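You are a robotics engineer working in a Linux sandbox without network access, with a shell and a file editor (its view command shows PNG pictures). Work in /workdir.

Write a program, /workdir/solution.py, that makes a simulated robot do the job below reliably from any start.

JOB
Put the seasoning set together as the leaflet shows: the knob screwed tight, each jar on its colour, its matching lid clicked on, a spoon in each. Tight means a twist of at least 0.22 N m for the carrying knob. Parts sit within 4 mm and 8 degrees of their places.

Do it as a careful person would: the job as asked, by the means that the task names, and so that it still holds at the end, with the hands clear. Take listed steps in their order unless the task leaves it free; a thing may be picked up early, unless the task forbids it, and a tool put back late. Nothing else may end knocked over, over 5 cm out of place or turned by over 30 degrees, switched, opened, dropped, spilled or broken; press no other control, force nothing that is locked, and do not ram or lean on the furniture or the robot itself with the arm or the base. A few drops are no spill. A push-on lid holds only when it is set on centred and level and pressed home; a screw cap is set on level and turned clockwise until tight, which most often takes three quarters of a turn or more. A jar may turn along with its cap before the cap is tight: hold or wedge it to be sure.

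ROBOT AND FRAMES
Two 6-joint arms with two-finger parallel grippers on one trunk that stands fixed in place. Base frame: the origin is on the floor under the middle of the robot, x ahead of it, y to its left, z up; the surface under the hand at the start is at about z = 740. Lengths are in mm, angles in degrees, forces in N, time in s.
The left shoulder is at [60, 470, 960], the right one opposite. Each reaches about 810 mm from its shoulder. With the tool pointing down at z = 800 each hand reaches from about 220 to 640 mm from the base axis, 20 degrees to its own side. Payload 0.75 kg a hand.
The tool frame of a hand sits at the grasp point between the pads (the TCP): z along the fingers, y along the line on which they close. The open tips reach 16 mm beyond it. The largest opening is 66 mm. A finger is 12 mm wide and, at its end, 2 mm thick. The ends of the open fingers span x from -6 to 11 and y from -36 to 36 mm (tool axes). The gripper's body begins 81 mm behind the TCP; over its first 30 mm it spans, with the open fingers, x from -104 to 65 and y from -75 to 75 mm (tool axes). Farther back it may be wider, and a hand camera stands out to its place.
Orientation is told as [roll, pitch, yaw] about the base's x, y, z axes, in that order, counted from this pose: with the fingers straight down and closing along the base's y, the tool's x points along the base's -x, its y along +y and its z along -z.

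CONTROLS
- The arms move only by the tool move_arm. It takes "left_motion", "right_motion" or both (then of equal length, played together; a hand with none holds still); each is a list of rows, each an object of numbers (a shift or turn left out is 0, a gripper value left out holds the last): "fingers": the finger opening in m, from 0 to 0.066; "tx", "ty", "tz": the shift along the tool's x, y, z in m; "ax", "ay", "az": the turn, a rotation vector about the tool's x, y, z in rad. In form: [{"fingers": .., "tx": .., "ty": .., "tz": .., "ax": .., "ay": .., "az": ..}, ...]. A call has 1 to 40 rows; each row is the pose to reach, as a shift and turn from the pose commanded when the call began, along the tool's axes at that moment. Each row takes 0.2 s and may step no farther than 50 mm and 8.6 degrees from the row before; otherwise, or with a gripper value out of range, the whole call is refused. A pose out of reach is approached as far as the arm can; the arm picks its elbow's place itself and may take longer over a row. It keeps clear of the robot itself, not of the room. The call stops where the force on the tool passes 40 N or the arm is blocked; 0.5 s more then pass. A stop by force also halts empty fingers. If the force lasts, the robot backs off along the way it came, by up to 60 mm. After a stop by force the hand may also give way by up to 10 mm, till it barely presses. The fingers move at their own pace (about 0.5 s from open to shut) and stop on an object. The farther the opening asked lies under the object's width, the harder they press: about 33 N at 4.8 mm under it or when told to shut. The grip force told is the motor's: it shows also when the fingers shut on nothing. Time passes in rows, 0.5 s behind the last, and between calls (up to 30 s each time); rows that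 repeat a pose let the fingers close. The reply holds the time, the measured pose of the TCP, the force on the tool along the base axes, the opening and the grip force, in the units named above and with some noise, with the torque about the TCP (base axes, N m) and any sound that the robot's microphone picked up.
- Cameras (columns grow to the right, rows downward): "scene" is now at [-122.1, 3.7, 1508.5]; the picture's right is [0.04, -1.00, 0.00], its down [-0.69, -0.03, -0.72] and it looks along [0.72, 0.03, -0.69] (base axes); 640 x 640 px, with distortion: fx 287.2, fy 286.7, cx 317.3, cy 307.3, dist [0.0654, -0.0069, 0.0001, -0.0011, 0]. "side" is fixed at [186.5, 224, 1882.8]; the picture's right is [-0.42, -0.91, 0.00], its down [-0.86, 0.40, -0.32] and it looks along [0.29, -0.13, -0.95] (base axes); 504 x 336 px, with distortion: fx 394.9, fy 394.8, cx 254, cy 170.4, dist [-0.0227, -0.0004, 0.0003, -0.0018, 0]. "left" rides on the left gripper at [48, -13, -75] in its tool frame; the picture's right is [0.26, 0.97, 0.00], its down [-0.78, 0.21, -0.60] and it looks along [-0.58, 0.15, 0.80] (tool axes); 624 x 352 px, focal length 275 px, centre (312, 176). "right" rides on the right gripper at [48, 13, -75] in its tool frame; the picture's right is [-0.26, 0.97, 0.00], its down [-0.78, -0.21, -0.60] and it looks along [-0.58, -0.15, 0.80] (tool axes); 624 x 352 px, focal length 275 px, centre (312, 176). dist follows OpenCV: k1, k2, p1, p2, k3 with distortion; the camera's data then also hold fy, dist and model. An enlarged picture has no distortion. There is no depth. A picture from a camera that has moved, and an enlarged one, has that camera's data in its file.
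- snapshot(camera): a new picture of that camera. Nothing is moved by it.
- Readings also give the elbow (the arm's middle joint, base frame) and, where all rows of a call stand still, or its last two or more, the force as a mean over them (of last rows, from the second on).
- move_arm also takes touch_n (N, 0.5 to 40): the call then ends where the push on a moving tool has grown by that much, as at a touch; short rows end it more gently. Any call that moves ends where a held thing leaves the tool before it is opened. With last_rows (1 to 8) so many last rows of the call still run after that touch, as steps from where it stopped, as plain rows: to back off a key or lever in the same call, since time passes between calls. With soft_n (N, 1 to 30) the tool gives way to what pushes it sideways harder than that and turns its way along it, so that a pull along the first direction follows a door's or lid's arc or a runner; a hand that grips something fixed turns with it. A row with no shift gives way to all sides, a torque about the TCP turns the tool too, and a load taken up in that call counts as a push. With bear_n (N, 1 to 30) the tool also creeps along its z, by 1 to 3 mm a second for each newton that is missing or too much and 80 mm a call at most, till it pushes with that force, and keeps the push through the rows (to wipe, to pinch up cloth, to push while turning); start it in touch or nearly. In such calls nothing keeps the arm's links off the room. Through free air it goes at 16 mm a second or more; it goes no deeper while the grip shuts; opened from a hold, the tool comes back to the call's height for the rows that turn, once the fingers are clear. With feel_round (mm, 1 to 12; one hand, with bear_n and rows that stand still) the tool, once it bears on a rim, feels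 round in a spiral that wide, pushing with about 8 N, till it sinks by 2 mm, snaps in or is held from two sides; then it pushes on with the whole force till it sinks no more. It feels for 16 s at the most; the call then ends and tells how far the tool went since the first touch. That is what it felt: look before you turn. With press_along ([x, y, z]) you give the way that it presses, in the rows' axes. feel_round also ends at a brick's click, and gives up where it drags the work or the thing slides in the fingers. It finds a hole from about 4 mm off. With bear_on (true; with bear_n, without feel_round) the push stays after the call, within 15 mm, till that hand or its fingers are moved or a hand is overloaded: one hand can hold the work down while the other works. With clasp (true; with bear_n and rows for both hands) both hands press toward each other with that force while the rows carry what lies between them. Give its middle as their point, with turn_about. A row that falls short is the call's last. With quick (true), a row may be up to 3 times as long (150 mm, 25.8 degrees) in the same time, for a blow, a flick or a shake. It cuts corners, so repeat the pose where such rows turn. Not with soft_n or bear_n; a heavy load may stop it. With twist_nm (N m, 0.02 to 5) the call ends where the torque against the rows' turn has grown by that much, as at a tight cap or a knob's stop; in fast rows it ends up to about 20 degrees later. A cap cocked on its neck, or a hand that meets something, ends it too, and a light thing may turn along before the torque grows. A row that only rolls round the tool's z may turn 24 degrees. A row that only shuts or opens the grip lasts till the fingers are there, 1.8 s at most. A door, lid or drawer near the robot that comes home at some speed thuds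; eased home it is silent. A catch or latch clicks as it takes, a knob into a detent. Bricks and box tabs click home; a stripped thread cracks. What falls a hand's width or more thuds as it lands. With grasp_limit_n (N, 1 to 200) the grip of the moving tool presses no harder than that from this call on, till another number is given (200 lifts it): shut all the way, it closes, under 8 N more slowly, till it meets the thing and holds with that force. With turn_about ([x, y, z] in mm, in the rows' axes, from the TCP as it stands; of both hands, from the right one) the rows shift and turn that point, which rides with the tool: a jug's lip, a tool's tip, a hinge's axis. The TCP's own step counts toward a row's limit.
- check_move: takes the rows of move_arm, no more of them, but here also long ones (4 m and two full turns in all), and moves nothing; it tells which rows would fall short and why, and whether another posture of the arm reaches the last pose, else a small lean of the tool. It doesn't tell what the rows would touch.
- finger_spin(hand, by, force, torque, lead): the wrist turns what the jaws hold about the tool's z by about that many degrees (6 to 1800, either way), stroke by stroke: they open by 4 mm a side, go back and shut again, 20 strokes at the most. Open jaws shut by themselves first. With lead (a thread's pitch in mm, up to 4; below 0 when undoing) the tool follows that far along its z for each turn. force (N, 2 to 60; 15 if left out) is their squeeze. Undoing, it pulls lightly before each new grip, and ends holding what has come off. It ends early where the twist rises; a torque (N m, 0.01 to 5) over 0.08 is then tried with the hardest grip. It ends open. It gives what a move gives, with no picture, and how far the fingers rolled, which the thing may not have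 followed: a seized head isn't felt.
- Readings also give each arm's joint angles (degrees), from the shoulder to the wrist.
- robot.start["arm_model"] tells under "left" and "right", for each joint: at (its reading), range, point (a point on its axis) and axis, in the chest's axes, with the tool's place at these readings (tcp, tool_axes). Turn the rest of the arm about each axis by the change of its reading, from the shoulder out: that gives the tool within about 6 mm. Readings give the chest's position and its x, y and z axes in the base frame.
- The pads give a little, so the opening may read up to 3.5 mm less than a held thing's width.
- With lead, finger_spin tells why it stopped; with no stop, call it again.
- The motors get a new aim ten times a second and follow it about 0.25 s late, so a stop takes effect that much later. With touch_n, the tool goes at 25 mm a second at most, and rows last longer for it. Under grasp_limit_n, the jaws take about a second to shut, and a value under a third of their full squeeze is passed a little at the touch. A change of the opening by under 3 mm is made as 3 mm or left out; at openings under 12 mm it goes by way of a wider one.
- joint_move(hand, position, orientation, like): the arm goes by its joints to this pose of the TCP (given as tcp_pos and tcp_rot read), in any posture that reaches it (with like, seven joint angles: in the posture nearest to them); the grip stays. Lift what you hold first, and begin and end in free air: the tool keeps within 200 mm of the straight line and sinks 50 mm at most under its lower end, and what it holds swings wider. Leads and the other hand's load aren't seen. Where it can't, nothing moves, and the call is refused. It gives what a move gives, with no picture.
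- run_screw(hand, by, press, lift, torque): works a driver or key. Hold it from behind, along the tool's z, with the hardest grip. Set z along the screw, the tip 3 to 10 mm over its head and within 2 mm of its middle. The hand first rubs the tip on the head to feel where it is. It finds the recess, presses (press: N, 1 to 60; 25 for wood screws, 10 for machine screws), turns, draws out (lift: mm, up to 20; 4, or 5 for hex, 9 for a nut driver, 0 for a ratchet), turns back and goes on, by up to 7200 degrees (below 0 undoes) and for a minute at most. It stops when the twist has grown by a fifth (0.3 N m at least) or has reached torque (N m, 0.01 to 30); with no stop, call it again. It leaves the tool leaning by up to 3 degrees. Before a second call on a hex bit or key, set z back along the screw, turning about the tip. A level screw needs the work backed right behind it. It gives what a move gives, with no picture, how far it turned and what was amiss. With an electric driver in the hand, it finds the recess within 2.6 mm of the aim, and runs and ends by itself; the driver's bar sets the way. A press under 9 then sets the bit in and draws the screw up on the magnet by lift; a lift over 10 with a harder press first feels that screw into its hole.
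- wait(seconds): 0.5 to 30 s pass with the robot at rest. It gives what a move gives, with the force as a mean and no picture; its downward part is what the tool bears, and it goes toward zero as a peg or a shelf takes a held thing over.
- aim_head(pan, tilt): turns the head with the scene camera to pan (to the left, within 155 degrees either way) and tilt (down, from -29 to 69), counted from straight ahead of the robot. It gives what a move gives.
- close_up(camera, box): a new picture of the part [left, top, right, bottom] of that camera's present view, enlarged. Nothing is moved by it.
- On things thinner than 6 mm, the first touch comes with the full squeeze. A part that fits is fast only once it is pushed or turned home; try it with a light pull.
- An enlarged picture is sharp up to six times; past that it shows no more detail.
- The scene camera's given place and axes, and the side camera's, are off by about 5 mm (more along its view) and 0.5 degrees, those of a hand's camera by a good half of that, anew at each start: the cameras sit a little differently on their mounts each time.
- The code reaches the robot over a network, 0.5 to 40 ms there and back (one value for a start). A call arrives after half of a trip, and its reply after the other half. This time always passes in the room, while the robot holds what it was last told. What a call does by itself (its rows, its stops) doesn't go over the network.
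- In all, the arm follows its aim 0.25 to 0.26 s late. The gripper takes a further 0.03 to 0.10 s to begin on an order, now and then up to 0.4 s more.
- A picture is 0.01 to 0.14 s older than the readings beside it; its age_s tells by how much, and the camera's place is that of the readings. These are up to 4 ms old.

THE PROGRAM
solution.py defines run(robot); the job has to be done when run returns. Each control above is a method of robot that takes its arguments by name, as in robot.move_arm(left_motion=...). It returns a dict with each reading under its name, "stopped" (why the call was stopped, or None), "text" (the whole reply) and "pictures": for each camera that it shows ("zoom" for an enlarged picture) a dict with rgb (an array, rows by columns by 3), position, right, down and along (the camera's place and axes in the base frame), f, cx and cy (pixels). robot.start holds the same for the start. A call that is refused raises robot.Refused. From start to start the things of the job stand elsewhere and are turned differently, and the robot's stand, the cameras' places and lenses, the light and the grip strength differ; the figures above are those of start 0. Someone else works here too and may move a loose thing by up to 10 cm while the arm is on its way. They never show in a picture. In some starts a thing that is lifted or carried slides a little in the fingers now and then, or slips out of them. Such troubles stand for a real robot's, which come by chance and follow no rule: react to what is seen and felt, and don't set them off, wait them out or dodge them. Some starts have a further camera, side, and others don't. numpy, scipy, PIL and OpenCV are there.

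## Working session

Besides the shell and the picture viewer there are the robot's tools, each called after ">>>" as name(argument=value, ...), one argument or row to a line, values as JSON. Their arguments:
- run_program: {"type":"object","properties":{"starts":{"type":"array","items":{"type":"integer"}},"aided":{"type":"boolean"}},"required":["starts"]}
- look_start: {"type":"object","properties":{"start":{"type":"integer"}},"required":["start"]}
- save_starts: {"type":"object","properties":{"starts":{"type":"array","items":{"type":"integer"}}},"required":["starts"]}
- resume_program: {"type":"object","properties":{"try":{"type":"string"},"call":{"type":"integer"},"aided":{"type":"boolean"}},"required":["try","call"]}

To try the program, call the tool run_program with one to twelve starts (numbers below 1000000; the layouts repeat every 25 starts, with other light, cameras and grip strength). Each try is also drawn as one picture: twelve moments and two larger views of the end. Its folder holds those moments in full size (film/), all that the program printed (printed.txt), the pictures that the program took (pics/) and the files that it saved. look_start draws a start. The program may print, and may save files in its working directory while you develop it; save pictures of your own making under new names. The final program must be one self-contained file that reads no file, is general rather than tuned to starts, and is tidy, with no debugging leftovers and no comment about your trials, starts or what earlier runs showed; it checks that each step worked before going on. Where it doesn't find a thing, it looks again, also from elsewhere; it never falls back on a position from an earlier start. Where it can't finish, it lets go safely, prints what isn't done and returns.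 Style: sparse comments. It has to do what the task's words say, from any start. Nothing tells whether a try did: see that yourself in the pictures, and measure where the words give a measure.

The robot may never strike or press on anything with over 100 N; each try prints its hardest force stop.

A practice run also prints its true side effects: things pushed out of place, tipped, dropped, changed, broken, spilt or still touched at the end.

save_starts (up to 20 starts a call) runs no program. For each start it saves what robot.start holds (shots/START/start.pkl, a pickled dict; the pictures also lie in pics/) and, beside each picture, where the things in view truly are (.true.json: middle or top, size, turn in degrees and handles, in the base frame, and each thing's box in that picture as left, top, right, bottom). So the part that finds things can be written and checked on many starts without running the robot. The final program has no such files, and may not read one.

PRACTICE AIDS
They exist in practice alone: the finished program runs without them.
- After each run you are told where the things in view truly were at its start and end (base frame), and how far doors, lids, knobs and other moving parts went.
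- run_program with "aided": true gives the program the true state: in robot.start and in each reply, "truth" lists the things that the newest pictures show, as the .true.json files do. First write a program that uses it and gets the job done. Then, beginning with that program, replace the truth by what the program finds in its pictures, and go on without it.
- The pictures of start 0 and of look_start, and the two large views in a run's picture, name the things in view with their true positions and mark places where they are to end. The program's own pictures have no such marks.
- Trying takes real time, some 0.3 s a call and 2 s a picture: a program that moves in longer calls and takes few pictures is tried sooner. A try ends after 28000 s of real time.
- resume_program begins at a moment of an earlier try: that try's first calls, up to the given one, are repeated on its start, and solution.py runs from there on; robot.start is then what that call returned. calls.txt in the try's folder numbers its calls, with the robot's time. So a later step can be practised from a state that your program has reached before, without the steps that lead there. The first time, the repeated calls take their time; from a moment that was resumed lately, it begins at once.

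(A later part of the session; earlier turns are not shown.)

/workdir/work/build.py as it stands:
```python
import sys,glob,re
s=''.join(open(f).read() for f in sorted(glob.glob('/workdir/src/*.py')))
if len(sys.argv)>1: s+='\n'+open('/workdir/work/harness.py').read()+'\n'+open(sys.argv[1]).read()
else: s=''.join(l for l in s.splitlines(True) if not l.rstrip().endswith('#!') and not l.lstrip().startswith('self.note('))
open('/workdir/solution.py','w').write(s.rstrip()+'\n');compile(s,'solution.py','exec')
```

>>> run_program(
  starts=[105,107,108,109,110,111],
  aided=true,
)

```text
start 105: the program ran to its end; ended at 1315 s after 816 calls; force stops 0; side effects: none; picture: runs/060_start105/film.png
truly, at the start (base frame, mm): seasoning stand base middle [563.0, -3.0, 815.0], turned 79.0 degrees; short spacer middle [338.0, 98.0, 751.0], turned 155.0 degrees; jar guard middle [507.0, 207.0, 754.0], turned -85.0 degrees; long spacer middle [314.0, 43.0, 775.0], turned -92.0 degrees; red spoon jar middle [532.0, -230.0, 775.0], turned 6.0 degrees; stopper spoon middle [420.0, 446.0, 755.0], turned 20.0 degrees; yellow spoon jar middle [517.0, -367.0, 775.0], turned 143.0 degrees; stopper spoon middle [659.0, 155.0, 756.0], turned -90.0 degrees; green spoon jar middle [687.0, -253.0, 775.0], turned -3.0 degrees; stopper spoon middle [460.0, 504.0, 755.0], turned 137.0 degrees; blue spoon jar middle [693.0, -174.0, 775.0], turned 129.0 degrees; stopper spoon middle [684.0, 343.0, 755.0], turned -63.0 degrees; carrying knob middle [312.0, -45.0, 756.0], turned -23.0 degrees; red jar lid middle [408.0, 35.0, 747.0], turned -123.0 degrees; yellow jar lid middle [348.0, -365.0, 747.0], turned -114.0 degrees; green jar lid middle [411.0, -119.0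, 747.0], turned -176.0 degrees
truly, at the end (base frame, mm): seasoning stand base middle [410.0, -115.0, 815.0], turned 153.0 degrees; short spacer middle [410.0, -115.0, 769.0], turned 127.0 degrees; jar guard middle [410.0, -115.0, 794.0], turned -27.0 degrees; long spacer middle [411.0, -115.0, 843.0], turned -115.0 degrees; red spoon jar middle [469.0, -95.0, 788.0], turned 110.0 degrees; stopper spoon middle [469.0, -96.0, 813.0], turned 104.0 degrees; yellow spoon jar middle [392.0, -56.0, 788.0], turned 86.0 degrees; stopper spoon middle [428.0, -172.0, 813.0], turned -22.0 degrees; green spoon jar middle [352.0, -134.0, 788.0], turned 14.0 degrees; stopper spoon middle [393.0, -56.0, 813.0], turned 35.0 degrees; blue spoon jar middle [428.0, -171.0, 788.0], turned -85.0 degrees; stopper spoon middle [352.0, -134.0, 813.0], turned -88.0 degrees; carrying knob middle [410.0, -115.0, 894.0], turned -61.0 degrees; red jar lid middle [469.0, -95.0, 821.0], turned 149.0 degrees; yellow jar lid middle [392.0, -56.0, 821.0], turned -50.0 degrees; green jar lid middle [352.0, -134.0, 821.0], turned 169.0 degrees
done real 1291

start 107: the program ran to its end; ended at 1243 s after 750 calls; force stops 0; side effects: none; picture: runs/060_start107/film.png
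truly, at the start (base frame, mm): seasoning stand base middle [541.0, -166.0, 815.0], turned 179.0 degrees; short spacer middle [417.0, 76.0, 751.0], turned -129.0 degrees; jar guard middle [537.0, 108.0, 754.0], turned -90.0 degrees; long spacer middle [293.0, 235.0, 775.0], turned 143.0 degrees; red spoon jar middle [437.0, -425.0, 775.0], turned 81.0 degrees; stopper spoon middle [294.0, 154.0, 755.0], turned -158.0 degrees; yellow spoon jar middle [340.0, -345.0, 775.0], turned 81.0 degrees; stopper spoon middle [352.0, 260.0, 755.0], turned 150.0 degrees; green spoon jar middle [548.0, -344.0, 775.0], turned -166.0 degrees; stopper spoon middle [392.0, 369.0, 756.0], turned -20.0 degrees; blue spoon jar middle [679.0, -148.0, 775.0], turned 116.0 degrees; stopper spoon middle [680.0, 160.0, 755.0], turned 26.0 degrees; carrying knob middle [392.0, -96.0, 756.0], turned 154.0 degrees; red jar lid middle [399.0, -223.0, 747.0], turned -47.0 degrees; yellow jar lid middle [425.0, -318.0, 747.0], turned -41.0 degrees; green jar lid middle [657.0, -329.0, 747.0], turned -171.0 degrees
truly, at the end (base frame, mm): seasoning stand base middle [389.0, -101.0, 815.0], turned -174.0 degrees; jar guard middle [389.0, -101.0, 794.0], turned -84.0 degrees; long spacer middle [389.0, -101.0, 843.0], turned 16.0 degrees; red spoon jar middle [428.0, -54.0, 788.0], turned -87.0 degrees; stopper spoon middle [350.0, -148.0, 813.0], turned -58.0 degrees; yellow spoon jar middle [341.0, -62.0, 788.0], turned 57.0 degrees; stopper spoon middle [341.0, -62.0, 813.0], turned -13.0 degrees; green spoon jar middle [350.0, -147.0, 788.0], turned -131.0 degrees; stopper spoon middle [428.0, -53.0, 813.0], turned 143.0 degrees; blue spoon jar middle [437.0, -140.0, 788.0], turned -141.0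 degrees; stopper spoon middle [436.0, -139.0, 813.0], turned -21.0 degrees; carrying knob middle [389.0, -101.0, 894.0], turned 141.0 degrees; red jar lid middle [428.0, -54.0, 821.0], turned -138.0 degrees; yellow jar lid middle [341.0, -62.0, 821.0], turned 63.0 degrees; green jar lid middle [350.0, -147.0, 821.0], turned -138.0 degrees; blue jar lid middle [437.0, -140.0, 821.0], turned 102.0 degrees
done real 1192

start 108: the program ran to its end; ended at 1258 s after 789 calls; force stops 0; side effects: none; picture: runs/060_start108/film.png
truly, at the start (base frame, mm): seasoning stand base middle [534.0, -43.0, 815.0], turned -93.0 degrees; short spacer middle [307.0, 229.0, 751.0], turned 87.0 degrees; jar guard middle [493.0, 160.0, 754.0], turned -84.0 degrees; long spacer middle [327.0, -95.0, 775.0], turned -121.0 degrees; red spoon jar middle [352.0, -322.0, 775.0], turned -100.0 degrees; stopper spoon middle [618.0, 94.0, 756.0], turned -117.0 degrees; yellow spoon jar middle [598.0, -397.0, 775.0], turned -88.0 degrees; stopper spoon middle [633.0, 416.0, 755.0], turned 143.0 degrees; green spoon jar middle [670.0, -188.0, 775.0], turned -72.0 degrees; stopper spoon middle [497.0, 395.0, 756.0], turned 92.0 degrees; blue spoon jar middle [451.0, -325.0, 775.0], turned -145.0 degrees; stopper spoon middle [584.0, 288.0, 755.0], turned 152.0 degrees; carrying knob middle [375.0, 12.0, 756.0], turned 130.0 degrees; red jar lid middle [617.0, -307.0, 747.0], turned 122.0 degrees; yellow jar lid middle [415.0, -442.0, 747.0], turned 117.0 degrees; green jar lid middle [572.0, -202.0, 747.0], turned 130.0 degrees
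truly, at the end (base frame, mm): seasoning stand base middle [391.0, -109.0, 815.0], turned -77.0 degrees; jar guard middle [391.0, -110.0, 794.0], turned -168.0 degrees; long spacer middle [390.0, -110.0, 843.0], turned -63.0 degrees; red spoon jar middle [338.0, -77.0, 788.0], turned -176.0 degrees; stopper spoon middle [422.0, -59.0, 813.0], turned -37.0 degrees; yellow spoon jar middle [358.0, -161.0, 788.0], turned -53.0 degrees; stopper spoon middle [441.0, -142.0, 813.0], turned -80.0 degrees; green spoon jar middle [441.0, -141.0, 788.0], turned 1.0 degrees; stopper spoon middle [339.0, -76.0, 813.0], turned 26.0 degrees; blue spoon jar middle [422.0, -58.0, 788.0], turned 93.0 degrees; stopper spoon middle [358.0, -161.0, 813.0], turned 44.0 degrees; carrying knob middle [391.0, -109.0, 894.0], turned 116.0 degrees; red jar lid middle [338.0, -77.0, 821.0], turned 120.0 degrees; yellow jar lid middle [358.0, -161.0, 821.0], turned 63.0 degrees; green jar lid middle [441.0, -141.0, 821.0], turned -150.0 degrees; blue jar lid middle [422.0, -58.0, 821.0], turned -25.0 degrees
Trouble with red jar: the red jar is not where it was.
  [365] done real 1199

start 109: the program ran to its end; ended at 1437 s after 868 calls; force stops 0; side effects: none; picture: runs/060_start109/film.png
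truly, at the start (base frame, mm): seasoning stand base middle [629.0, -100.0, 815.0], turned 100.0 degrees; short spacer middle [714.0, 219.0, 751.0], turned 146.0 degrees; jar guard middle [490.0, 129.0, 754.0], turned -179.0 degrees; long spacer middle [492.0, -26.0, 775.0], turned 62.0 degrees; red spoon jar middle [589.0, -426.0, 775.0], turned -19.0 degrees; stopper spoon middle [352.0, 357.0, 755.0], turned -155.0 degrees; yellow spoon jar middle [403.0, -72.0, 775.0], turned 20.0 degrees; green spoon jar middle [568.0, -312.0, 775.0], turned 104.0 degrees; stopper spoon middle [297.0, 151.0, 755.0], turned 21.0 degrees; blue spoon jar middle [418.0, -186.0, 775.0], turned -91.0 degrees; stopper spoon middle [730.0, 367.0, 755.0], turned 141.0 degrees; carrying knob middle [352.0, 269.0, 756.0], turned -29.0 degrees; red jar lid middle [398.0, -455.0, 747.0], turned -102.0 degrees; yellow jar lid middle [498.0, -474.0, 747.0], turned 53.0 degrees; green jar lid middle [335.0, -194.0, 747.0], turned -85.0 degrees; blue jar lid middle [432.0, -338.0, 747.0], turned 19.0 degrees
truly, at the end (base frame, mm): seasoning stand base middle [391.0, -107.0, 815.0], turned -169.0 degrees; short spacer middle [391.0, -108.0, 769.0], turned -17.0 degrees; jar guard middle [390.0, -107.0, 794.0], turned 99.0 degrees; long spacer middle [391.0, -107.0, 843.0], turned 65.0 degrees; red spoon jar middle [424.0, -58.0, 788.0], turned -127.0 degrees; stopper spoon middle [424.0, -57.0, 813.0], turned -48.0 degrees; yellow spoon jar middle [340.0, -73.0, 788.0], turned -37.0 degrees; stopper spoon middle [354.0, -157.0, 813.0], turned -48.0 degrees; green spoon jar middle [355.0, -157.0, 788.0], turned 129.0 degrees; stopper spoon middle [339.0, -74.0, 813.0], turned -9.0 degrees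; blue spoon jar middle [440.0, -141.0, 788.0], turned -21.0 degrees; stopper spoon middle [441.0, -141.0, 813.0], turned 14.0 degrees; carrying knob middle [391.0, -107.0, 894.0], turned -51.0 degrees; red jar lid middle [424.0, -58.0, 821.0], turned 157.0 degrees; yellow jar lid middle [340.0, -73.0, 821.0], turned -174.0 degrees; green jar lid middle [355.0, -157.0, 821.0], turned -67.0 degrees
Trouble with green lid: the green lid or the stand does not look as it should.
  [612] done real 1382

start 110: the program ran to its end; ended at 1378 s after 839 calls; force stops 0; side effects: none; picture: runs/060_start110/film.png
truly, at the start (base frame, mm): seasoning stand base middle [547.0, -180.0, 815.0], turned 175.0 degrees; short spacer middle [361.0, 280.0, 751.0], turned 54.0 degrees; jar guard middle [470.0, 128.0, 754.0], turned -90.0 degrees; long spacer middle [411.0, -139.0, 775.0], turned 100.0 degrees; red spoon jar middle [507.0, -350.0, 775.0], turned -21.0 degrees; stopper spoon middle [349.0, 214.0, 756.0], turned -48.0 degrees; yellow spoon jar middle [379.0, -212.0, 775.0], turned 148.0 degrees; stopper spoon middle [338.0, 115.0, 755.0], turned 145.0 degrees; green spoon jar middle [308.0, -317.0, 775.0], turned 34.0 degrees; stopper spoon middle [593.0, 334.0, 755.0], turned 108.0 degrees; blue spoon jar middle [601.0, -417.0, 775.0], turned 155.0 degrees; stopper spoon middle [635.0, 47.0, 756.0], turned 177.0 degrees; carrying knob middle [368.0, -51.0, 756.0], turned 2.0 degrees; red jar lid middle [290.0, -478.0, 747.0], turned -85.0 degrees; yellow jar lid middle [680.0, -337.0, 747.0], turned -174.0 degrees; green jar lid middle [493.0, -430.0, 747.0], turned 81.0 degrees
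truly, at the end (base frame, mm): seasoning stand base middle [382.0, -105.0, 815.0], turned -133.0 degrees; short spacer middle [382.0, -104.0, 769.0], turned 30.0 degrees; jar guard middle [382.0, -105.0, 794.0], turned -133.0 degrees; long spacer middle [382.0, -104.0, 843.0], turned 161.0 degrees; red spoon jar middle [380.0, -42.0, 788.0], turned -78.0 degrees; stopper spoon middle [379.0, -42.0, 813.0], turned 13.0 degrees; yellow spoon jar middle [322.0, -106.0, 788.0], turned 176.0 degrees; stopper spoon middle [322.0, -105.0, 813.0], turned -89.0 degrees; green spoon jar middle [384.0, -167.0, 788.0], turned 68.0 degrees; stopper spoon middle [385.0, -167.0, 813.0], turned 8.0 degrees; blue spoon jar middle [443.0, -101.0, 788.0], turned -75.0 degrees; stopper spoon middle [444.0, -101.0, 813.0], turned 62.0 degrees; carrying knob middle [382.0, -105.0, 894.0], turned -41.0 degrees; red jar lid middle [380.0, -42.0, 821.0], turned -89.0 degrees; yellow jar lid middle [322.0, -106.0, 821.0], turned -127.0 degrees; green jar lid middle [384.0, -167.0, 821.0], turned -160.0 degrees
[402] STOP stopped in row 3 (right hand): the held thing left the tool; the commanded pose is now the
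Trouble with yellow jar: the right arm did not get through: stopped in row 3 (right hand): the held thing left the tool; the commanded pose is now the measured one.
  [403] Trouble with yellow jar: the yellow jar is not where it was.
  [420] Trouble with yellow jar: the fingers missed the yellow jar.
  [442] done real 1347

start 111: the program ran to its end; ended at 1285 s after 782 calls; force stops 0; side effects: none; picture: runs/060_start111/film.png
truly, at the start (base frame, mm): seasoning stand base middle [508.0, 53.0, 815.0], turned 91.0 degrees; short spacer middle [280.0, -44.0, 751.0], turned 5.0 degrees; jar guard middle [536.0, 287.0, 754.0], turned -109.0 degrees; long spacer middle [263.0, 283.0, 775.0], turned 161.0 degrees; red spoon jar middle [628.0, -103.0, 775.0], turned 161.0 degrees; stopper spoon middle [339.0, 363.0, 756.0], turned -85.0 degrees; yellow spoon jar middle [586.0, -192.0, 775.0], turned -55.0 degrees; stopper spoon middle [574.0, 549.0, 755.0], turned -102.0 degrees; green spoon jar middle [398.0, -296.0, 775.0], turned -103.0 degrees; stopper spoon middle [281.0, 418.0, 755.0], turned -3.0 degrees; blue spoon jar middle [443.0, -176.0, 775.0], turned -88.0 degrees; stopper spoon middle [372.0, 264.0, 755.0], turned 166.0 degrees; carrying knob middle [357.0, 145.0, 756.0], turned 85.0 degrees; red jar lid middle [351.0, -8.0, 747.0], turned 78.0 degrees; yellow jar lid middle [321.0, -144.0, 747.0], turned -72.0 degrees; green jar lid middle [420.0, -379.0, 747.0], turned -74.0 degrees
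truly, at the end (base frame, mm): seasoning stand base middle [380.0, -109.0, 815.0], turned 139.0 degrees; jar guard middle [379.0, -109.0, 794.0], turned 138.0 degrees; long spacer middle [379.0, -109.0, 843.0], turned 113.0 degrees; red spoon jar middle [442.0, -106.0, 788.0], turned -99.0 degrees; stopper spoon middle [375.0, -50.0, 813.0], turned -36.0 degrees; yellow spoon jar middle [375.0, -50.0, 788.0], turned -125.0 degrees; stopper spoon middle [383.0, -171.0, 813.0], turned -25.0 degrees; green spoon jar middle [319.0, -112.0, 788.0], turned -100.0 degrees; stopper spoon middle [442.0, -105.0, 813.0], turned -118.0 degrees; blue spoon jar middle [382.0, -170.0, 788.0], turned -47.0 degrees; stopper spoon middle [319.0, -112.0, 813.0], turned -90.0 degrees; carrying knob middle [380.0, -109.0, 894.0], turned 90.0 degrees; red jar lid middle [442.0, -106.0, 821.0], turned 35.0 degrees; yellow jar lid middle [375.0, -50.0, 821.0], turned 73.0 degrees; green jar lid middle [319.0, -112.0, 821.0], turned -55.0 degrees; blue jar lid middle [382.0, -170.0, 821.0], turned -153.0 degrees
done real 1251
```

```bash
cd /workdir; python3 work/build.py; python3 work/lint.py; awk 'length>120' solution.py | head; wc -l solution.py; ls runs | tail -10
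```

```text
undefined sink {'play'}
2349 solution.py
056_start81
057_start81
058_start81
059_start81
060_start105
060_start107
060_start108
060_start109
060_start110
060_start111
```

```bash
cd /workdir; sed -n 1,520p solution.py
```

```text
"""Assembles the seasoning set with two arms, guided by the head and hand cameras."""
import collections
import contextlib
import functools
import itertools

import cv2
import numpy as np
from scipy.optimize import least_squares
from scipy.spatial import ConvexHull, cKDTree
from scipy.spatial.transform import Rotation

TABLE = 740.0
UP = np.array([0.0, 0.0, 1.0])
DEG = np.pi / 180


# ---------------------------------------------------------------- geometry (mm, degrees)

def rot(axis, angle):
    i, j = (axis + 1) % 3, (axis + 2) % 3
    R = np.zeros(np.shape(angle) + (3, 3))
    R[..., axis, axis] = 1
    R[..., i, i] = R[..., j, j] = np.cos(angle * DEG)
    R[..., j, i] = np.sin(angle * DEG)
    R[..., i, j] = -R[..., j, i]
    return R


def pose(p=(0, 0, 0), R=np.eye(3)):
    T = np.zeros(np.broadcast_shapes(np.shape(p)[:-1], R.shape[:-2]) + (4, 4))
    T[..., :3, :3], T[..., :3, 3], T[..., 3, 3] = R, p, 1
    return T


def flat(x, y, yaw=0.0, z=TABLE):
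    return pose((x, y, z), rot(2, np.asarray(yaw)))


def inv(T):
    return pose(-T[:3, :3].T @ T[:3, 3], T[:3, :3].T)


def apply(T, points):
    points = np.asarray(points, float)
    return points @ T[..., :3, :3].swapaxes(-1, -2) + (T[..., None, :3, 3] if points.ndim > 1 else T[..., :3, 3])


def shifted(T, by):
    return pose(T[..., :3, 3] + by, T[..., :3, :3])


def backed(T, by):
    return T @ pose((0, 0, -by))


def from_twist(d):
    return pose(d[:3], Rotation.from_rotvec(d[3:]).as_matrix())


def to_twist(T):
    return np.r_[T[:3, 3], Rotation.from_matrix(T[:3, :3]).as_rotvec()]


def adjoint(T):
    """Carries twists from the frame T into the frame that T is given in."""
    R = T[:3, :3]
    return np.block([[R, np.cross(T[:3, 3], R, axisb=0).T], [0 * R, R]])


def norm(v):
    return np.linalg.norm(v, axis=-1)


def unit(v):
    v = np.asarray(v, float)
    return v / np.maximum(norm(v), 1e-9)[..., None]


def wrap(angle, period=360):
    return (angle + period / 2) % period - period / 2


def heading(v):
    return np.arctan2(v[..., 1], v[..., 0]) / DEG


def angle_between(a, b):
    return np.arccos(np.clip(unit(a) @ unit(b), -1, 1)) / DEG


class Frame:
    """A pose relative to a parent frame (or to the room), optionally with a shape."""

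    def __init__(self, T, parent=None, shape=None):
        self.T, self.parent, self.shape = T, parent, shape

    @property
    def world(self):
        return self.T if self.parent is None else self.parent.world @ self.T

    @property
    def pos(self):
        return self.world[:3, 3]

    @property
    def axis(self):
        return self.world[:3, 2]

    def chain(self):
        return [self] + ([] if self.parent is None else self.parent.chain())

    def attach(self, parent):
        T = self.world
        self.T, self.parent = T if parent is None else inv(parent.world) @ T, parent


class Shape:
    """Turned solids, boxes and bores: edges to fit, and a distance for sight lines and clearance."""

    def __init__(self, opaque=None):
        self.rings, self.lines, self.cones, self.boxes, self.bores = [], [], [], [], []
        self.hulls, self.outlined, self.opaque = [], [], opaque or self
        self.lo, self.hi = np.full(3, np.inf), np.full(3, -np.inf)

    def _grow(self, lo, hi):
        self.lo, self.hi = np.minimum(self.lo, lo), np.maximum(self.hi, hi)
        self.middle, self.radius = (self.lo + self.hi) / 2, norm(self.hi - self.lo) / 2
        return self

    def turned(self, profile, rings=None, outline=True):
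        for (r0, z0), (r1, z1) in zip(profile, profile[1:]):
            if z1 > z0:
                self.cones.append((r0, z0, r1, z1))
                self.outlined += [(r0, z0, r1, z1)] * outline
                r = max(r0, r1)
                self._grow((-r, -r, z0), (r, r, z1))
        self.rings += [(0, 0, z, r) for r, z in (profile if rings is None else rings)]
        return self

    def box(self, lo, hi, edges=True):
        self.boxes.append((np.array(lo, float), np.array(hi, float)))
        corners = list(itertools.product(*zip(lo, hi)))
        self.lines += [(a, b) for a, b in itertools.combinations(corners, 2)
                       if edges and np.count_nonzero(np.subtract(a, b)) == 1]
        return self._grow(lo, hi)

    def hull(self, corners):
        self.hulls.append(np.unique(ConvexHull(corners).equations.round(6), axis=0))
        return self._grow(np.min(corners, 0), np.max(corners, 0))

    def bore(self, r, z0, z1, rings, at=(0, 0)):
        self.bores.append((*at, r, z0, z1))
        self.rings += [(*at, z, r) for z in rings]
        return self

    def distance(self, P):
        r, z = np.hypot(P[..., 0], P[..., 1]), P[..., 2]
        d = np.full(r.shape, 1e3)
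        for r0, z0, r1, z1 in self.cones:
            side, end = r - np.interp(z, (z0, z1), (r0, r1)), np.maximum(z0 - z, z - z1)
            d = np.minimum(d, np.where((side > 0) & (end > 0), np.hypot(side, end), np.maximum(side, end)))
        for lo, hi in self.boxes:
            out = np.maximum(lo - P, P - hi)
            d = np.minimum(d, norm(np.maximum(out, 0)) + np.minimum(out.max(-1), 0))
        for planes in self.hulls:
            d = np.minimum(d, (P @ planes[:, :3].T + planes[:, 3]).max(-1))
        for x, y, radius, z0, z1 in self.bores:
            d = np.maximum(d, np.minimum(radius - np.hypot(P[..., 0] - x, P[..., 1] - y), np.minimum(z - z0, z1 - z)))
        return d

    @functools.cache
    def cloud(self, step=2.0):
        """Points on the surface, about that far apart."""
        axes = [np.linspace(a, b, int((b - a) / 2) + 2) for a, b in zip(self.lo, self.hi)]
        grid = np.stack(np.meshgrid(*axes), -1).reshape(-1, 3)
        points = grid[np.abs(self.distance(grid) + 0.6) < 1.1]
        points = points[np.argsort(-norm(points - self.middle))]
        return points[np.unique(((points - self.middle) // step), axis=0, return_index=True)[1]]

    @functools.cache
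    def core_and_halo(self, count=60):
        """Scattered points inside the shape, and as many a little way outside it."""
        points = np.random.default_rng(0).uniform(self.lo - 10, self.hi + 10, (40000, 3))
        d = self.distance(points)
        beside = self.distance(points * (1, 1, 0) + self.middle * UP) > 4
        return points[d < 0][:count], points[(d > 4) & (d < 10) & beside][:count]

    def edges(self, eye, step):
        """Points and tangents on the creases, and on the outline as seen from the eye."""
        points, tangents = [], []
        for x, y, z, r in self.rings:
            a = np.linspace(0, 2 * np.pi, int(np.clip(2 * np.pi * r / step, 12, 90)), endpoint=False)
            points.append(np.c_[x + r * np.cos(a), y + r * np.sin(a), z + 0 * a])
            tangents.append(np.c_[-np.sin(a), np.cos(a), 0 * a])
        lines = list(self.lines)
        for r0, z0, r1, z1 in self.outlined:
            c = (r0 + (r1 - r0) * (eye[2] - z0) / (z1 - z0)) / max(np.hypot(eye[0], eye[1]), 1e-6)
            for side in (-1, 1) if abs(c) < 1 else ():
                a = np.arctan2(eye[1], eye[0]) + side * np.arccos(c)
                lines.append([(r * np.cos(a), r * np.sin(a), z) for r, z in ((r0, z0), (r1, z1))])
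        for a, b in np.array(lines, float).reshape(-1, 2, 3):
            n = int(np.clip(round(norm(b - a) / step), 0, 60))
            points.append(a + np.outer((np.arange(n) + 0.5) / max(n, 1), b - a))
            tangents.append(np.tile(unit(b - a), (n, 1)))
        return np.vstack(points), np.vstack(tangents)


# ---------------------------------------------------------------- the gripper and the parts

def finger_shape(side):
    sections = ((16, -2, 8, 1.5), (-46, -25, 27, 22), (-57, -30, 30, 26), (-81, -20, 20, 26))
    shape = Shape().hull([(x, side * y, z) for z, x0, x1, t in sections for x in (x0, x1) for y in (0, t)])
    a, b, c = (-1.87, 0, 16), (8.03, 0, 16), (8.03, side * 1.52, 16)
    shape.lines += [(a, b), (b, c), (a, (-14.03, side * 3.22, -20)), (c, (15.47, side * 16.7, -20))]
    return shape


def plate(bottom, top, hole_radius, hole_floor):
    shape = Shape().box((-83, -83, bottom), (83, 83, top))
    for seat in SEATS:
        shape.bore(hole_radius, hole_floor or -5, 40, (top, hole_floor), seat)
    return shape


def spacer(length):
    shape = Shape().turned([(9, 0), (9, length)]).bore(4.6, -5, length + 5, (length - 1.3,))
    shape.rings += [(0, 0, length, 6.0)]
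    return shape


def rack():
    shape = Shape().box((-110, -30, 0), (110, 30, 62))
    shape.rings += [(x, 0, 62, 9.1) for x in (-84, -28, 28, 84)]
    return shape


def pads(shape, places, half, bottom, top):
    for x, y in places:
        shape.box((x - half, y - half, bottom), (x + half, y + half, top), edges=False)
    return shape


FINGERS = {side: finger_shape(side) for side in (-1, 1)}
PALM = (Shape().box((-25, -75, -106), (22, 75, -81)).box((-30, -40, -200), (30, 40, -106))
        .box((-120, -24, -140), (-30, 24, -97)).box((20, -25, -104), (67, 25, -76)))
SEATS = [(43, 43), (-43, 43), (-43, -43), (43, -43)]
COLOURS = ('red', 'yellow', 'green', 'blue')
PLATE_TOP, SEAT_FLOOR, POST_TOP = 17.5, 12.7, 150.0
BAND = [(25.9, 33.7), (25.9, 52.7)]
SCOOP = [(1.5, 0), (4.5, 2.5), (6, 7), (5.8, 11), (4, 15.5), (2.1, 18), (2.1, 47.3)]
STOPPER = [(6.5, 47.3), (8.7, 49.3), (8.7, 55), (12.5, 55), (12.5, 58), (8.8, 58), (8.8, 75.7), (6, 78)]
SHAPES = {
    'stand': plate(3, PLATE_TOP, 26.85, SEAT_FLOOR)
    .turned([(4, PLATE_TOP), (4, POST_TOP - 1), (3, POST_TOP)], rings=[(4, PLATE_TOP), (3, POST_TOP)]),
    'short spacer': spacer(22),
    'guard': plate(0, 6, 27.5, 0).turned([(11, 6), (11, 28)]).bore(4.65, -5, 40, (28,)),
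    'long spacer': spacer(70),
    'knob': Shape().turned([(9.4, 0), (9.4, 12.4), (17, 16.85), (17, 27.85), (13.2, 32)]),
    'jar': Shape(Shape().turned(BAND).bore(25, 0, 70, ())).turned(BAND)
    .turned([(25.5, 0), (25.5, 58), (22.7, 62), (22.7, 70)], rings=[(25.5, 0), (22.7, 70)], outline=False),
    'lid': Shape().turned([(26, 0), (26, 12.25), (24.25, 14)]).bore(9.3, -5, 20, (13.4,)).bore(23.2, -5, 9.3, (0, 9.3)),
    'spoon': Shape().turned(SCOOP + STOPPER, rings=[(6.5, 47.3), (12.5, 55), (12.5, 58), (6, 78)]),
    'rack': rack(),
    'peg board': pads(Shape().box((-70, -25, 0), (70, 25, 8)), [(x, 0) for x in (-45, -10, 10, 45)], 3.5, 8, 24),
}
# The colours that each kind shows, and where. Jars and lids show their own.
LOOKS = {'stand': {'wood': plate(12, PLATE_TOP, 26.85, 0), 'painted': pads(Shape(), SEATS, 17, 11, 14)},
         'spoon': {'black': Shape().turned(STOPPER), 'white': Shape().turned(SCOOP)},
         'short spacer': {'white': Shape().turned([(8.5, 18), (8.5, 22)]).bore(4.6, 0, 30, ()),
                          'black': Shape().turned([(3.5, 20), (3.5, 22)])},
         'long spacer': {'black': spacer(70)}}
SEAT_PATCHES = pads(Shape(), SEATS, 25, 11, 18)
FALLEN_LOOKS = {'short spacer': {'white': Shape().turned([(7, 0), (7, 22)])}}
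# The ways in which a kind may rest other than upright: its tilt, the height of its middle, the step between turns.
FALLEN = {'short spacer': [(90, 9, 20)], 'long spacer': [(90, 9, 11)], 'spoon': [(101, 15.4, 10)],
          'jar': [(90, 25.8, 15), (180, 35, 360)], 'lid': [(180, 7, 360), (90, 26, 17)],
          'knob': [(90, 17, 24), (64, 15.1, 24), (180, 16, 360)]}
HANGING_SPOON = 46.5
PERIODS = {'stand': 90, 'guard': 90, 'rack': 180, 'peg board': 180}
# Where each part is gripped: height on its axis, how far the fingertips reach past that, its width, opening to spare.
GRIPS = {'stand': (105, 14, 8, 24), 'short spacer': (15, 8, 18, 24), 'guard': (20, 9, 22, 24),
         'long spacer': (60, 10, 18, 24), 'knob': (22, 11, 34, 24), 'jar': (55, 8, 51.5, 24), 'lid': (8, 5, 52, 24),
         'spoon': (70, 7, 17.6, 24), 'stem': (31, 5, 4.2, 13), 'cornered stem': (31, 4, 4.2, 7),
         'short spacer foot': (4, 5, 18, 24), 'long spacer foot': (14, 5, 18, 24), 'knob foot': (4, 6, 18.8, 24),
         'jar foot': (16, 9, 51.5, 24), 'lid foot': (6, 5, 52, 24)}
WEIGHTS = {'stand': 0.45, 'guard': 0.07, 'jar': 0.06, 'jar foot': 0.06}


class Thing(Frame):
    def __init__(self, kind, T=None, colour=None):
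        super().__init__(pose() if T is None else T, None, SHAPES[kind])
        self.kind, self.colour, self.name = kind, colour, f'{colour} {kind}' if colour else kind
        self.doubtful, self.lost_at, self.not_at, self.place = False, None, [], None

    @property
    def looks(self):
        usual = LOOKS.get(self.kind, {self.colour or 'wood': self.shape.opaque})
        return usual if self.upright else FALLEN_LOOKS.get(self.kind, usual)

    @property
    def middle(self):
        return apply(self.world, self.shape.middle)

    @property
    def upright(self):
        return self.axis[2] > 0.95

    @property
    def fallen(self):
        return not self.upright and self.kind != 'spoon'

    @property
    def grounded(self):
        """Its pose without the few millimetres by which it seems to miss the table."""
        gap = apply(self.world, self.shape.cloud())[:, 2].min() - TABLE
        return shifted(self.world, -gap * UP * (gap < 4))

    def peered_into(self, eyes):
        """Whether a jar is seen along its axis from there, when its many rings are easily mistaken for each other."""
        return (self.kind == 'jar') * ramp(angle_between(eyes - self.middle, self.axis), 22, 12)

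    def odds(self):
        """How believable its place is, given where it was lost and where a close look did not bear it out."""
        far = 0 if self.lost_at is None else norm((self.middle - self.lost_at)[:2])
        return np.interp(far, (150, 400), (1, 0.8)) * np.prod([w for p, w in self.not_at if norm(self.middle - p) < 25])

    def stances(self):
        """For each way of resting, its poses with the middle over the origin of a level surface."""
        upright = HANGING_SPOON if self.kind == 'spoon' else self.shape.middle[2]
        ways = [(0, upright, 5 if self.kind in PERIODS else 360)] + FALLEN.get(self.kind, [])
        return [pose(height * UP, rot(2, np.arange(0, PERIODS.get(self.kind, 360), step)) @ rot(1, tilt))
                @ pose(-self.shape.middle) for tilt, height, step in ways]

    def unturned(self, basis):
        """The same freedom, without the turn that cannot be seen on a round part."""
        return basis if self.kind in PERIODS else basis * np.array([1, 1, 1, 1, 1, 0])[:, None]

    def resting(self, shift=8.0):
        """How it may differ from where it is thought to rest."""
        loose = 4 if not self.upright else 10 if self.kind == 'spoon' else 1
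        basis = freedom((shift, shift, 0.6 * loose), (0.3 * loose, 0.3 * loose, 0.8 * shift))
        return self.unturned(adjoint(inv(self.world) @ pose(self.middle)) @ basis)


# ---------------------------------------------------------------- pictures and model fitting

# Hue against the table, its half width, and the least strength.
HUES = {'red': (-2, 18, 0.2), 'yellow': (84, 14, 0.33), 'green': (142, 16, 0.17), 'blue': (-124, 18, 0.24),
        'wood': (57, 13, 0.1)}


def ramp(x, zero, one):
    return np.clip((x - zero) / (one - zero), 0, 1)


def blur(image, sigma):
    return cv2.GaussianBlur(image.astype(np.float32), (0, 0), sigma)


def sample(image, uv):
    count = np.size(uv) // 2
    rows = np.resize(np.asarray(uv, np.float32), (count // 1024 + 1, 1024, 2))
    out = cv2.remap(image, rows, None, cv2.INTER_LINEAR, borderMode=cv2.BORDER_CONSTANT)
    return out.reshape((-1,) + image.shape[2:])[:count].reshape(np.shape(uv)[:-1] + image.shape[2:])


def camera_pose(picture):
    axes = np.array([picture[k] for k in ('right', 'down', 'along')], float).T
    return pose(picture['position'], Rotation.from_matrix(axes).as_matrix())


def crop(uv, size, zoom):
    """The box, shaped like the picture and inside it, that holds these pixels."""
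    size = np.array(size)
    lo, hi = np.clip(uv.min(0), 0, size), np.clip(uv.max(0), 0, size)
    span = np.round(size * np.clip(((hi - lo) / size).max(), 1 / zoom, 1))
    corner = np.clip((lo + hi - span) // 2, 0, size - span)
    return [int(v) for v in np.r_[corner, corner + span]]


def mosaic(tiles, f=1200.0):
    """Joins enlarged parts of one camera's view into one picture."""
    corners = np.array([[(np.array(c) - (t['cx'], t['cy'])) * f / t['f'] for c in ((0, 0), t['rgb'].shape[1::-1])]
                        for t in tiles])
    lo = corners[:, 0].min(0)
    width, height = (corners[:, 1].max(0) - lo).astype(int)
    rgb = np.zeros((height, width, 3), np.uint8)
    for tile, corner in zip(tiles, corners[:, 0]):
        scale = f / tile['f']
        cv2.warpAffine(np.asarray(tile['rgb']), np.c_[np.eye(2) * scale, corner - lo + (scale - 1) / 2],
                       (width, height), rgb, cv2.INTER_LINEAR, cv2.BORDER_TRANSPARENT)
    return {'rgb': rgb, 'f': f, 'cx': -lo[0], 'cy': -lo[1]}


class View:
    """A picture, its camera's frame, and the gripper frames that may stand in the way."""

    def __init__(self, picture, camera, blockers=()):
        self.picture, self.rgb, self.camera, self.blockers = picture, np.asarray(picture['rgb']), camera, list(blockers)
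        self.f, self.centre = float(picture['f']), np.array([picture['cx'], picture['cy']], float) - 0.5
        self.size = np.array(self.rgb.shape[1::-1])

    def project(self, points):
        P = apply(inv(self.camera.world), points)
        return P[..., :2] / np.maximum(P[..., 2:], 1.0) * self.f + self.centre

    def inside(self, uv, margin=3):
        return np.all((uv >= margin) & (uv <= self.size - 1 - margin), axis=-1)

    def on_level(self, uv, z):
        T = self.camera.world
        xy = (np.asarray(uv, float) - self.centre) / self.f
        ray = xy @ T[:3, :2].T + T[:3, 2]
        return T[:3, 3] + ray * ((z - T[2, 3]) / np.minimum(ray[..., 2:], -1e-3))

    def scale(self, point):
        return self.f / norm(point - self.camera.pos)

    def tensor(self):
        """Colour structure tensor of the picture's relative contrast."""
        image = blur(self.rgb, 0.9)
        level = blur(image.mean(2), 3.0) + 35
        gx, gy = (cv2.Scharr(image, -1, 1 - k, k) / (32 * level[..., None]) for k in (0, 1))
        return np.dstack([(gx * gx).sum(2), (gx * gy).sum(2), (gy * gy).sum(2)])

    def colours(self):
        """How surely each pixel shows each colour, judged against the table near it."""
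        logs = np.log(blur(self.rgb, 0.8) + 6)
        tone = np.dstack([logs[..., 0] - logs[..., 1], logs[..., 1] - logs[..., 2], logs.mean(2)])
        size = tuple(self.size)
        small = cv2.resize(tone, (160, 160 * size[1] // size[0]), interpolation=cv2.INTER_NEAREST)
        grid = np.stack(np.meshgrid(*map(np.arange, small.shape[1::-1])), -1) * size[0] / 160
        points = self.on_level(grid, TABLE)
        clear = self.visible(points.reshape(-1, 3), ()).reshape(grid.shape[:2])
        likely = clear & np.all(np.abs(points[..., :2] - (500, 30)) < (300, 570), -1)
        tones = np.vstack([small[likely], tone[size[1] // 4, size[0] // 2]]) / (1, 1, 8)
        table = tones[::7][np.argmax(cKDTree(tones).query_ball_point(tones[::7], 0.04, return_length=True))] * (1, 1, 8)
        for spread, reach in ((0.06, 8), (0.045, 4), (0.04, 3)):
            weight = (np.exp(-0.5 * norm((small - table) / (spread, spread, 0.3)) ** 2) * likely)[..., None]
            table = (blur(small * weight, reach) + 0.02 * table) / (blur(weight, reach)[..., None] + 0.02)
        a, b, light = np.moveaxis(tone - cv2.resize(table.astype(np.float32), size), -1, 0)
        hue, vivid = np.arctan2(b, a) / DEG, np.hypot(a, b)
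        maps = {name: ramp(np.abs(wrap(hue - middle)), width + 8, width) * ramp(vivid, least, least + 0.15)
                for name, (middle, width, least) in HUES.items()}
        maps['painted'] = sum(maps[name] for name in COLOURS)
        maps['wood'] = maps['wood'] * (1 - maps['yellow'])
        maps['black'] = ramp(light, -0.55, -0.9) * ramp(vivid, 0.45, 0.3)
        maps['white'] = ramp(b, -0.02, -0.06) * ramp(vivid, 0.25, 0.18) * ramp(light, -0.7, -0.45)
        maps['table'] = ramp(vivid, 0.14, 0.1)
        maps['clear'] = cv2.resize(cv2.erode(clear.astype(np.float32), np.ones((3, 3))), size) * (self.rgb.max(2) > 0)
        return {name: (image * maps['clear']).astype(np.float32) for name, image in maps.items()}

    def visible(self, points, bodies, gap=0.35, glass=True):
        """Which points are in the picture and not behind one of the bodies or a gripper."""
        eye = self.camera.pos
        seen = self.inside(self.project(points), -40) & ((points - eye) @ self.camera.axis > 20)
        length, ray = norm(eye - points), unit(eye - points)
        for body in list(bodies) + self.blockers:
            shape, back = body.shape.opaque if glass else body.shape, inv(body.world)
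            start, way = apply(back, points), ray @ back[:3, :3].T
            with np.errstate(divide='ignore', invalid='ignore'):
                a, b = (shape.lo - 6 - start) / way, (shape.hi + 6 - start) / way
            near = np.maximum(np.fmin(a, b).max(1), 0.5)
            far = np.minimum(np.fmax(a, b).min(1), length - 25)
            i = np.flatnonzero(seen & (far > near))
            if len(i):
                steps = near[i, None] + (far - near)[i, None] * np.linspace(0, 1, 36) ** 1.5
                depth = shape.distance(start[i, None] + way[i, None] * steps[..., None]).min(1)
                seen[i] = depth > (1.0 if body in self.blockers else -gap)
        return seen


def across(tensor, normal):
    """Squared contrast across edges with this normal, less what runs the wrong way."""
    nx, ny = normal[..., 0], normal[..., 1]
    a = tensor[..., 0] * nx * nx + 2 * tensor[..., 1] * nx * ny + tensor[..., 2] * ny * ny
    return np.maximum(3 * a - 2 * (tensor[..., 0] + tensor[..., 2]), 0)


def trust(contrast2):
    return contrast2 / (contrast2 + 0.028 ** 2)


class Outline:
    """The edges of one body that one view should show."""

    def __init__(self, view, body, others=(), spacing=4.0):
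        self.view, self.body = view, body
        T = body.world
        step = spacing / view.scale(apply(T, body.shape.middle))
        points, tangents = body.shape.edges(apply(inv(T), view.camera.pos), max(step, 0.7))
        seen = view.visible(apply(T, points), {body, *others} - set(view.blockers))
        self.points, self.tangents = points[seen], tangents[seen]
        self.place()

    def place(self):
        T = self.body.world
        self.xyz = apply(T, self.points)
        self.uv = self.view.project(self.xyz)
        along = unit(self.view.project(apply(T, self.points + 0.1 * self.tangents)) - self.uv)
        self.normal = along[:, ::-1] * (1, -1)

    def find_edges(self, reach, keep=4):
        """For each point, the offsets and strengths of the best edges along its normal."""
        offsets = np.arange(-np.ceil(reach) - 1, np.ceil(reach) + 1.1, 0.5)
        uv = self.uv[:, None] + self.normal[:, None] * offsets[:, None]
        c = across(sample(self.view.tensor, uv), self.normal[:, None]) * self.view.inside(uv, 1)
        g = np.sqrt(c)
        left, mid, right = g[:, :-4], g[:, 2:-2], g[:, 4:]
        peak = (mid >= g[:, 1:-3]) & (mid > g[:, 3:-1]) & (left > 0) & (right > 0)
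        strength = np.where(peak, trust(c[:, 2:-2]), 0)
        fine = np.clip((right - left) / np.maximum(2 * (2 * mid - left - right), 1e-9), -0.5, 0.5)
        best = np.argsort(-strength, 1)[:, :keep]
        return np.take_along_axis(offsets[2:-2] + fine, best, 1), np.take_along_axis(strength, best, 1)

    def support(self, within=1.3):
        """The share of the outline that lies on an edge in the picture."""
```

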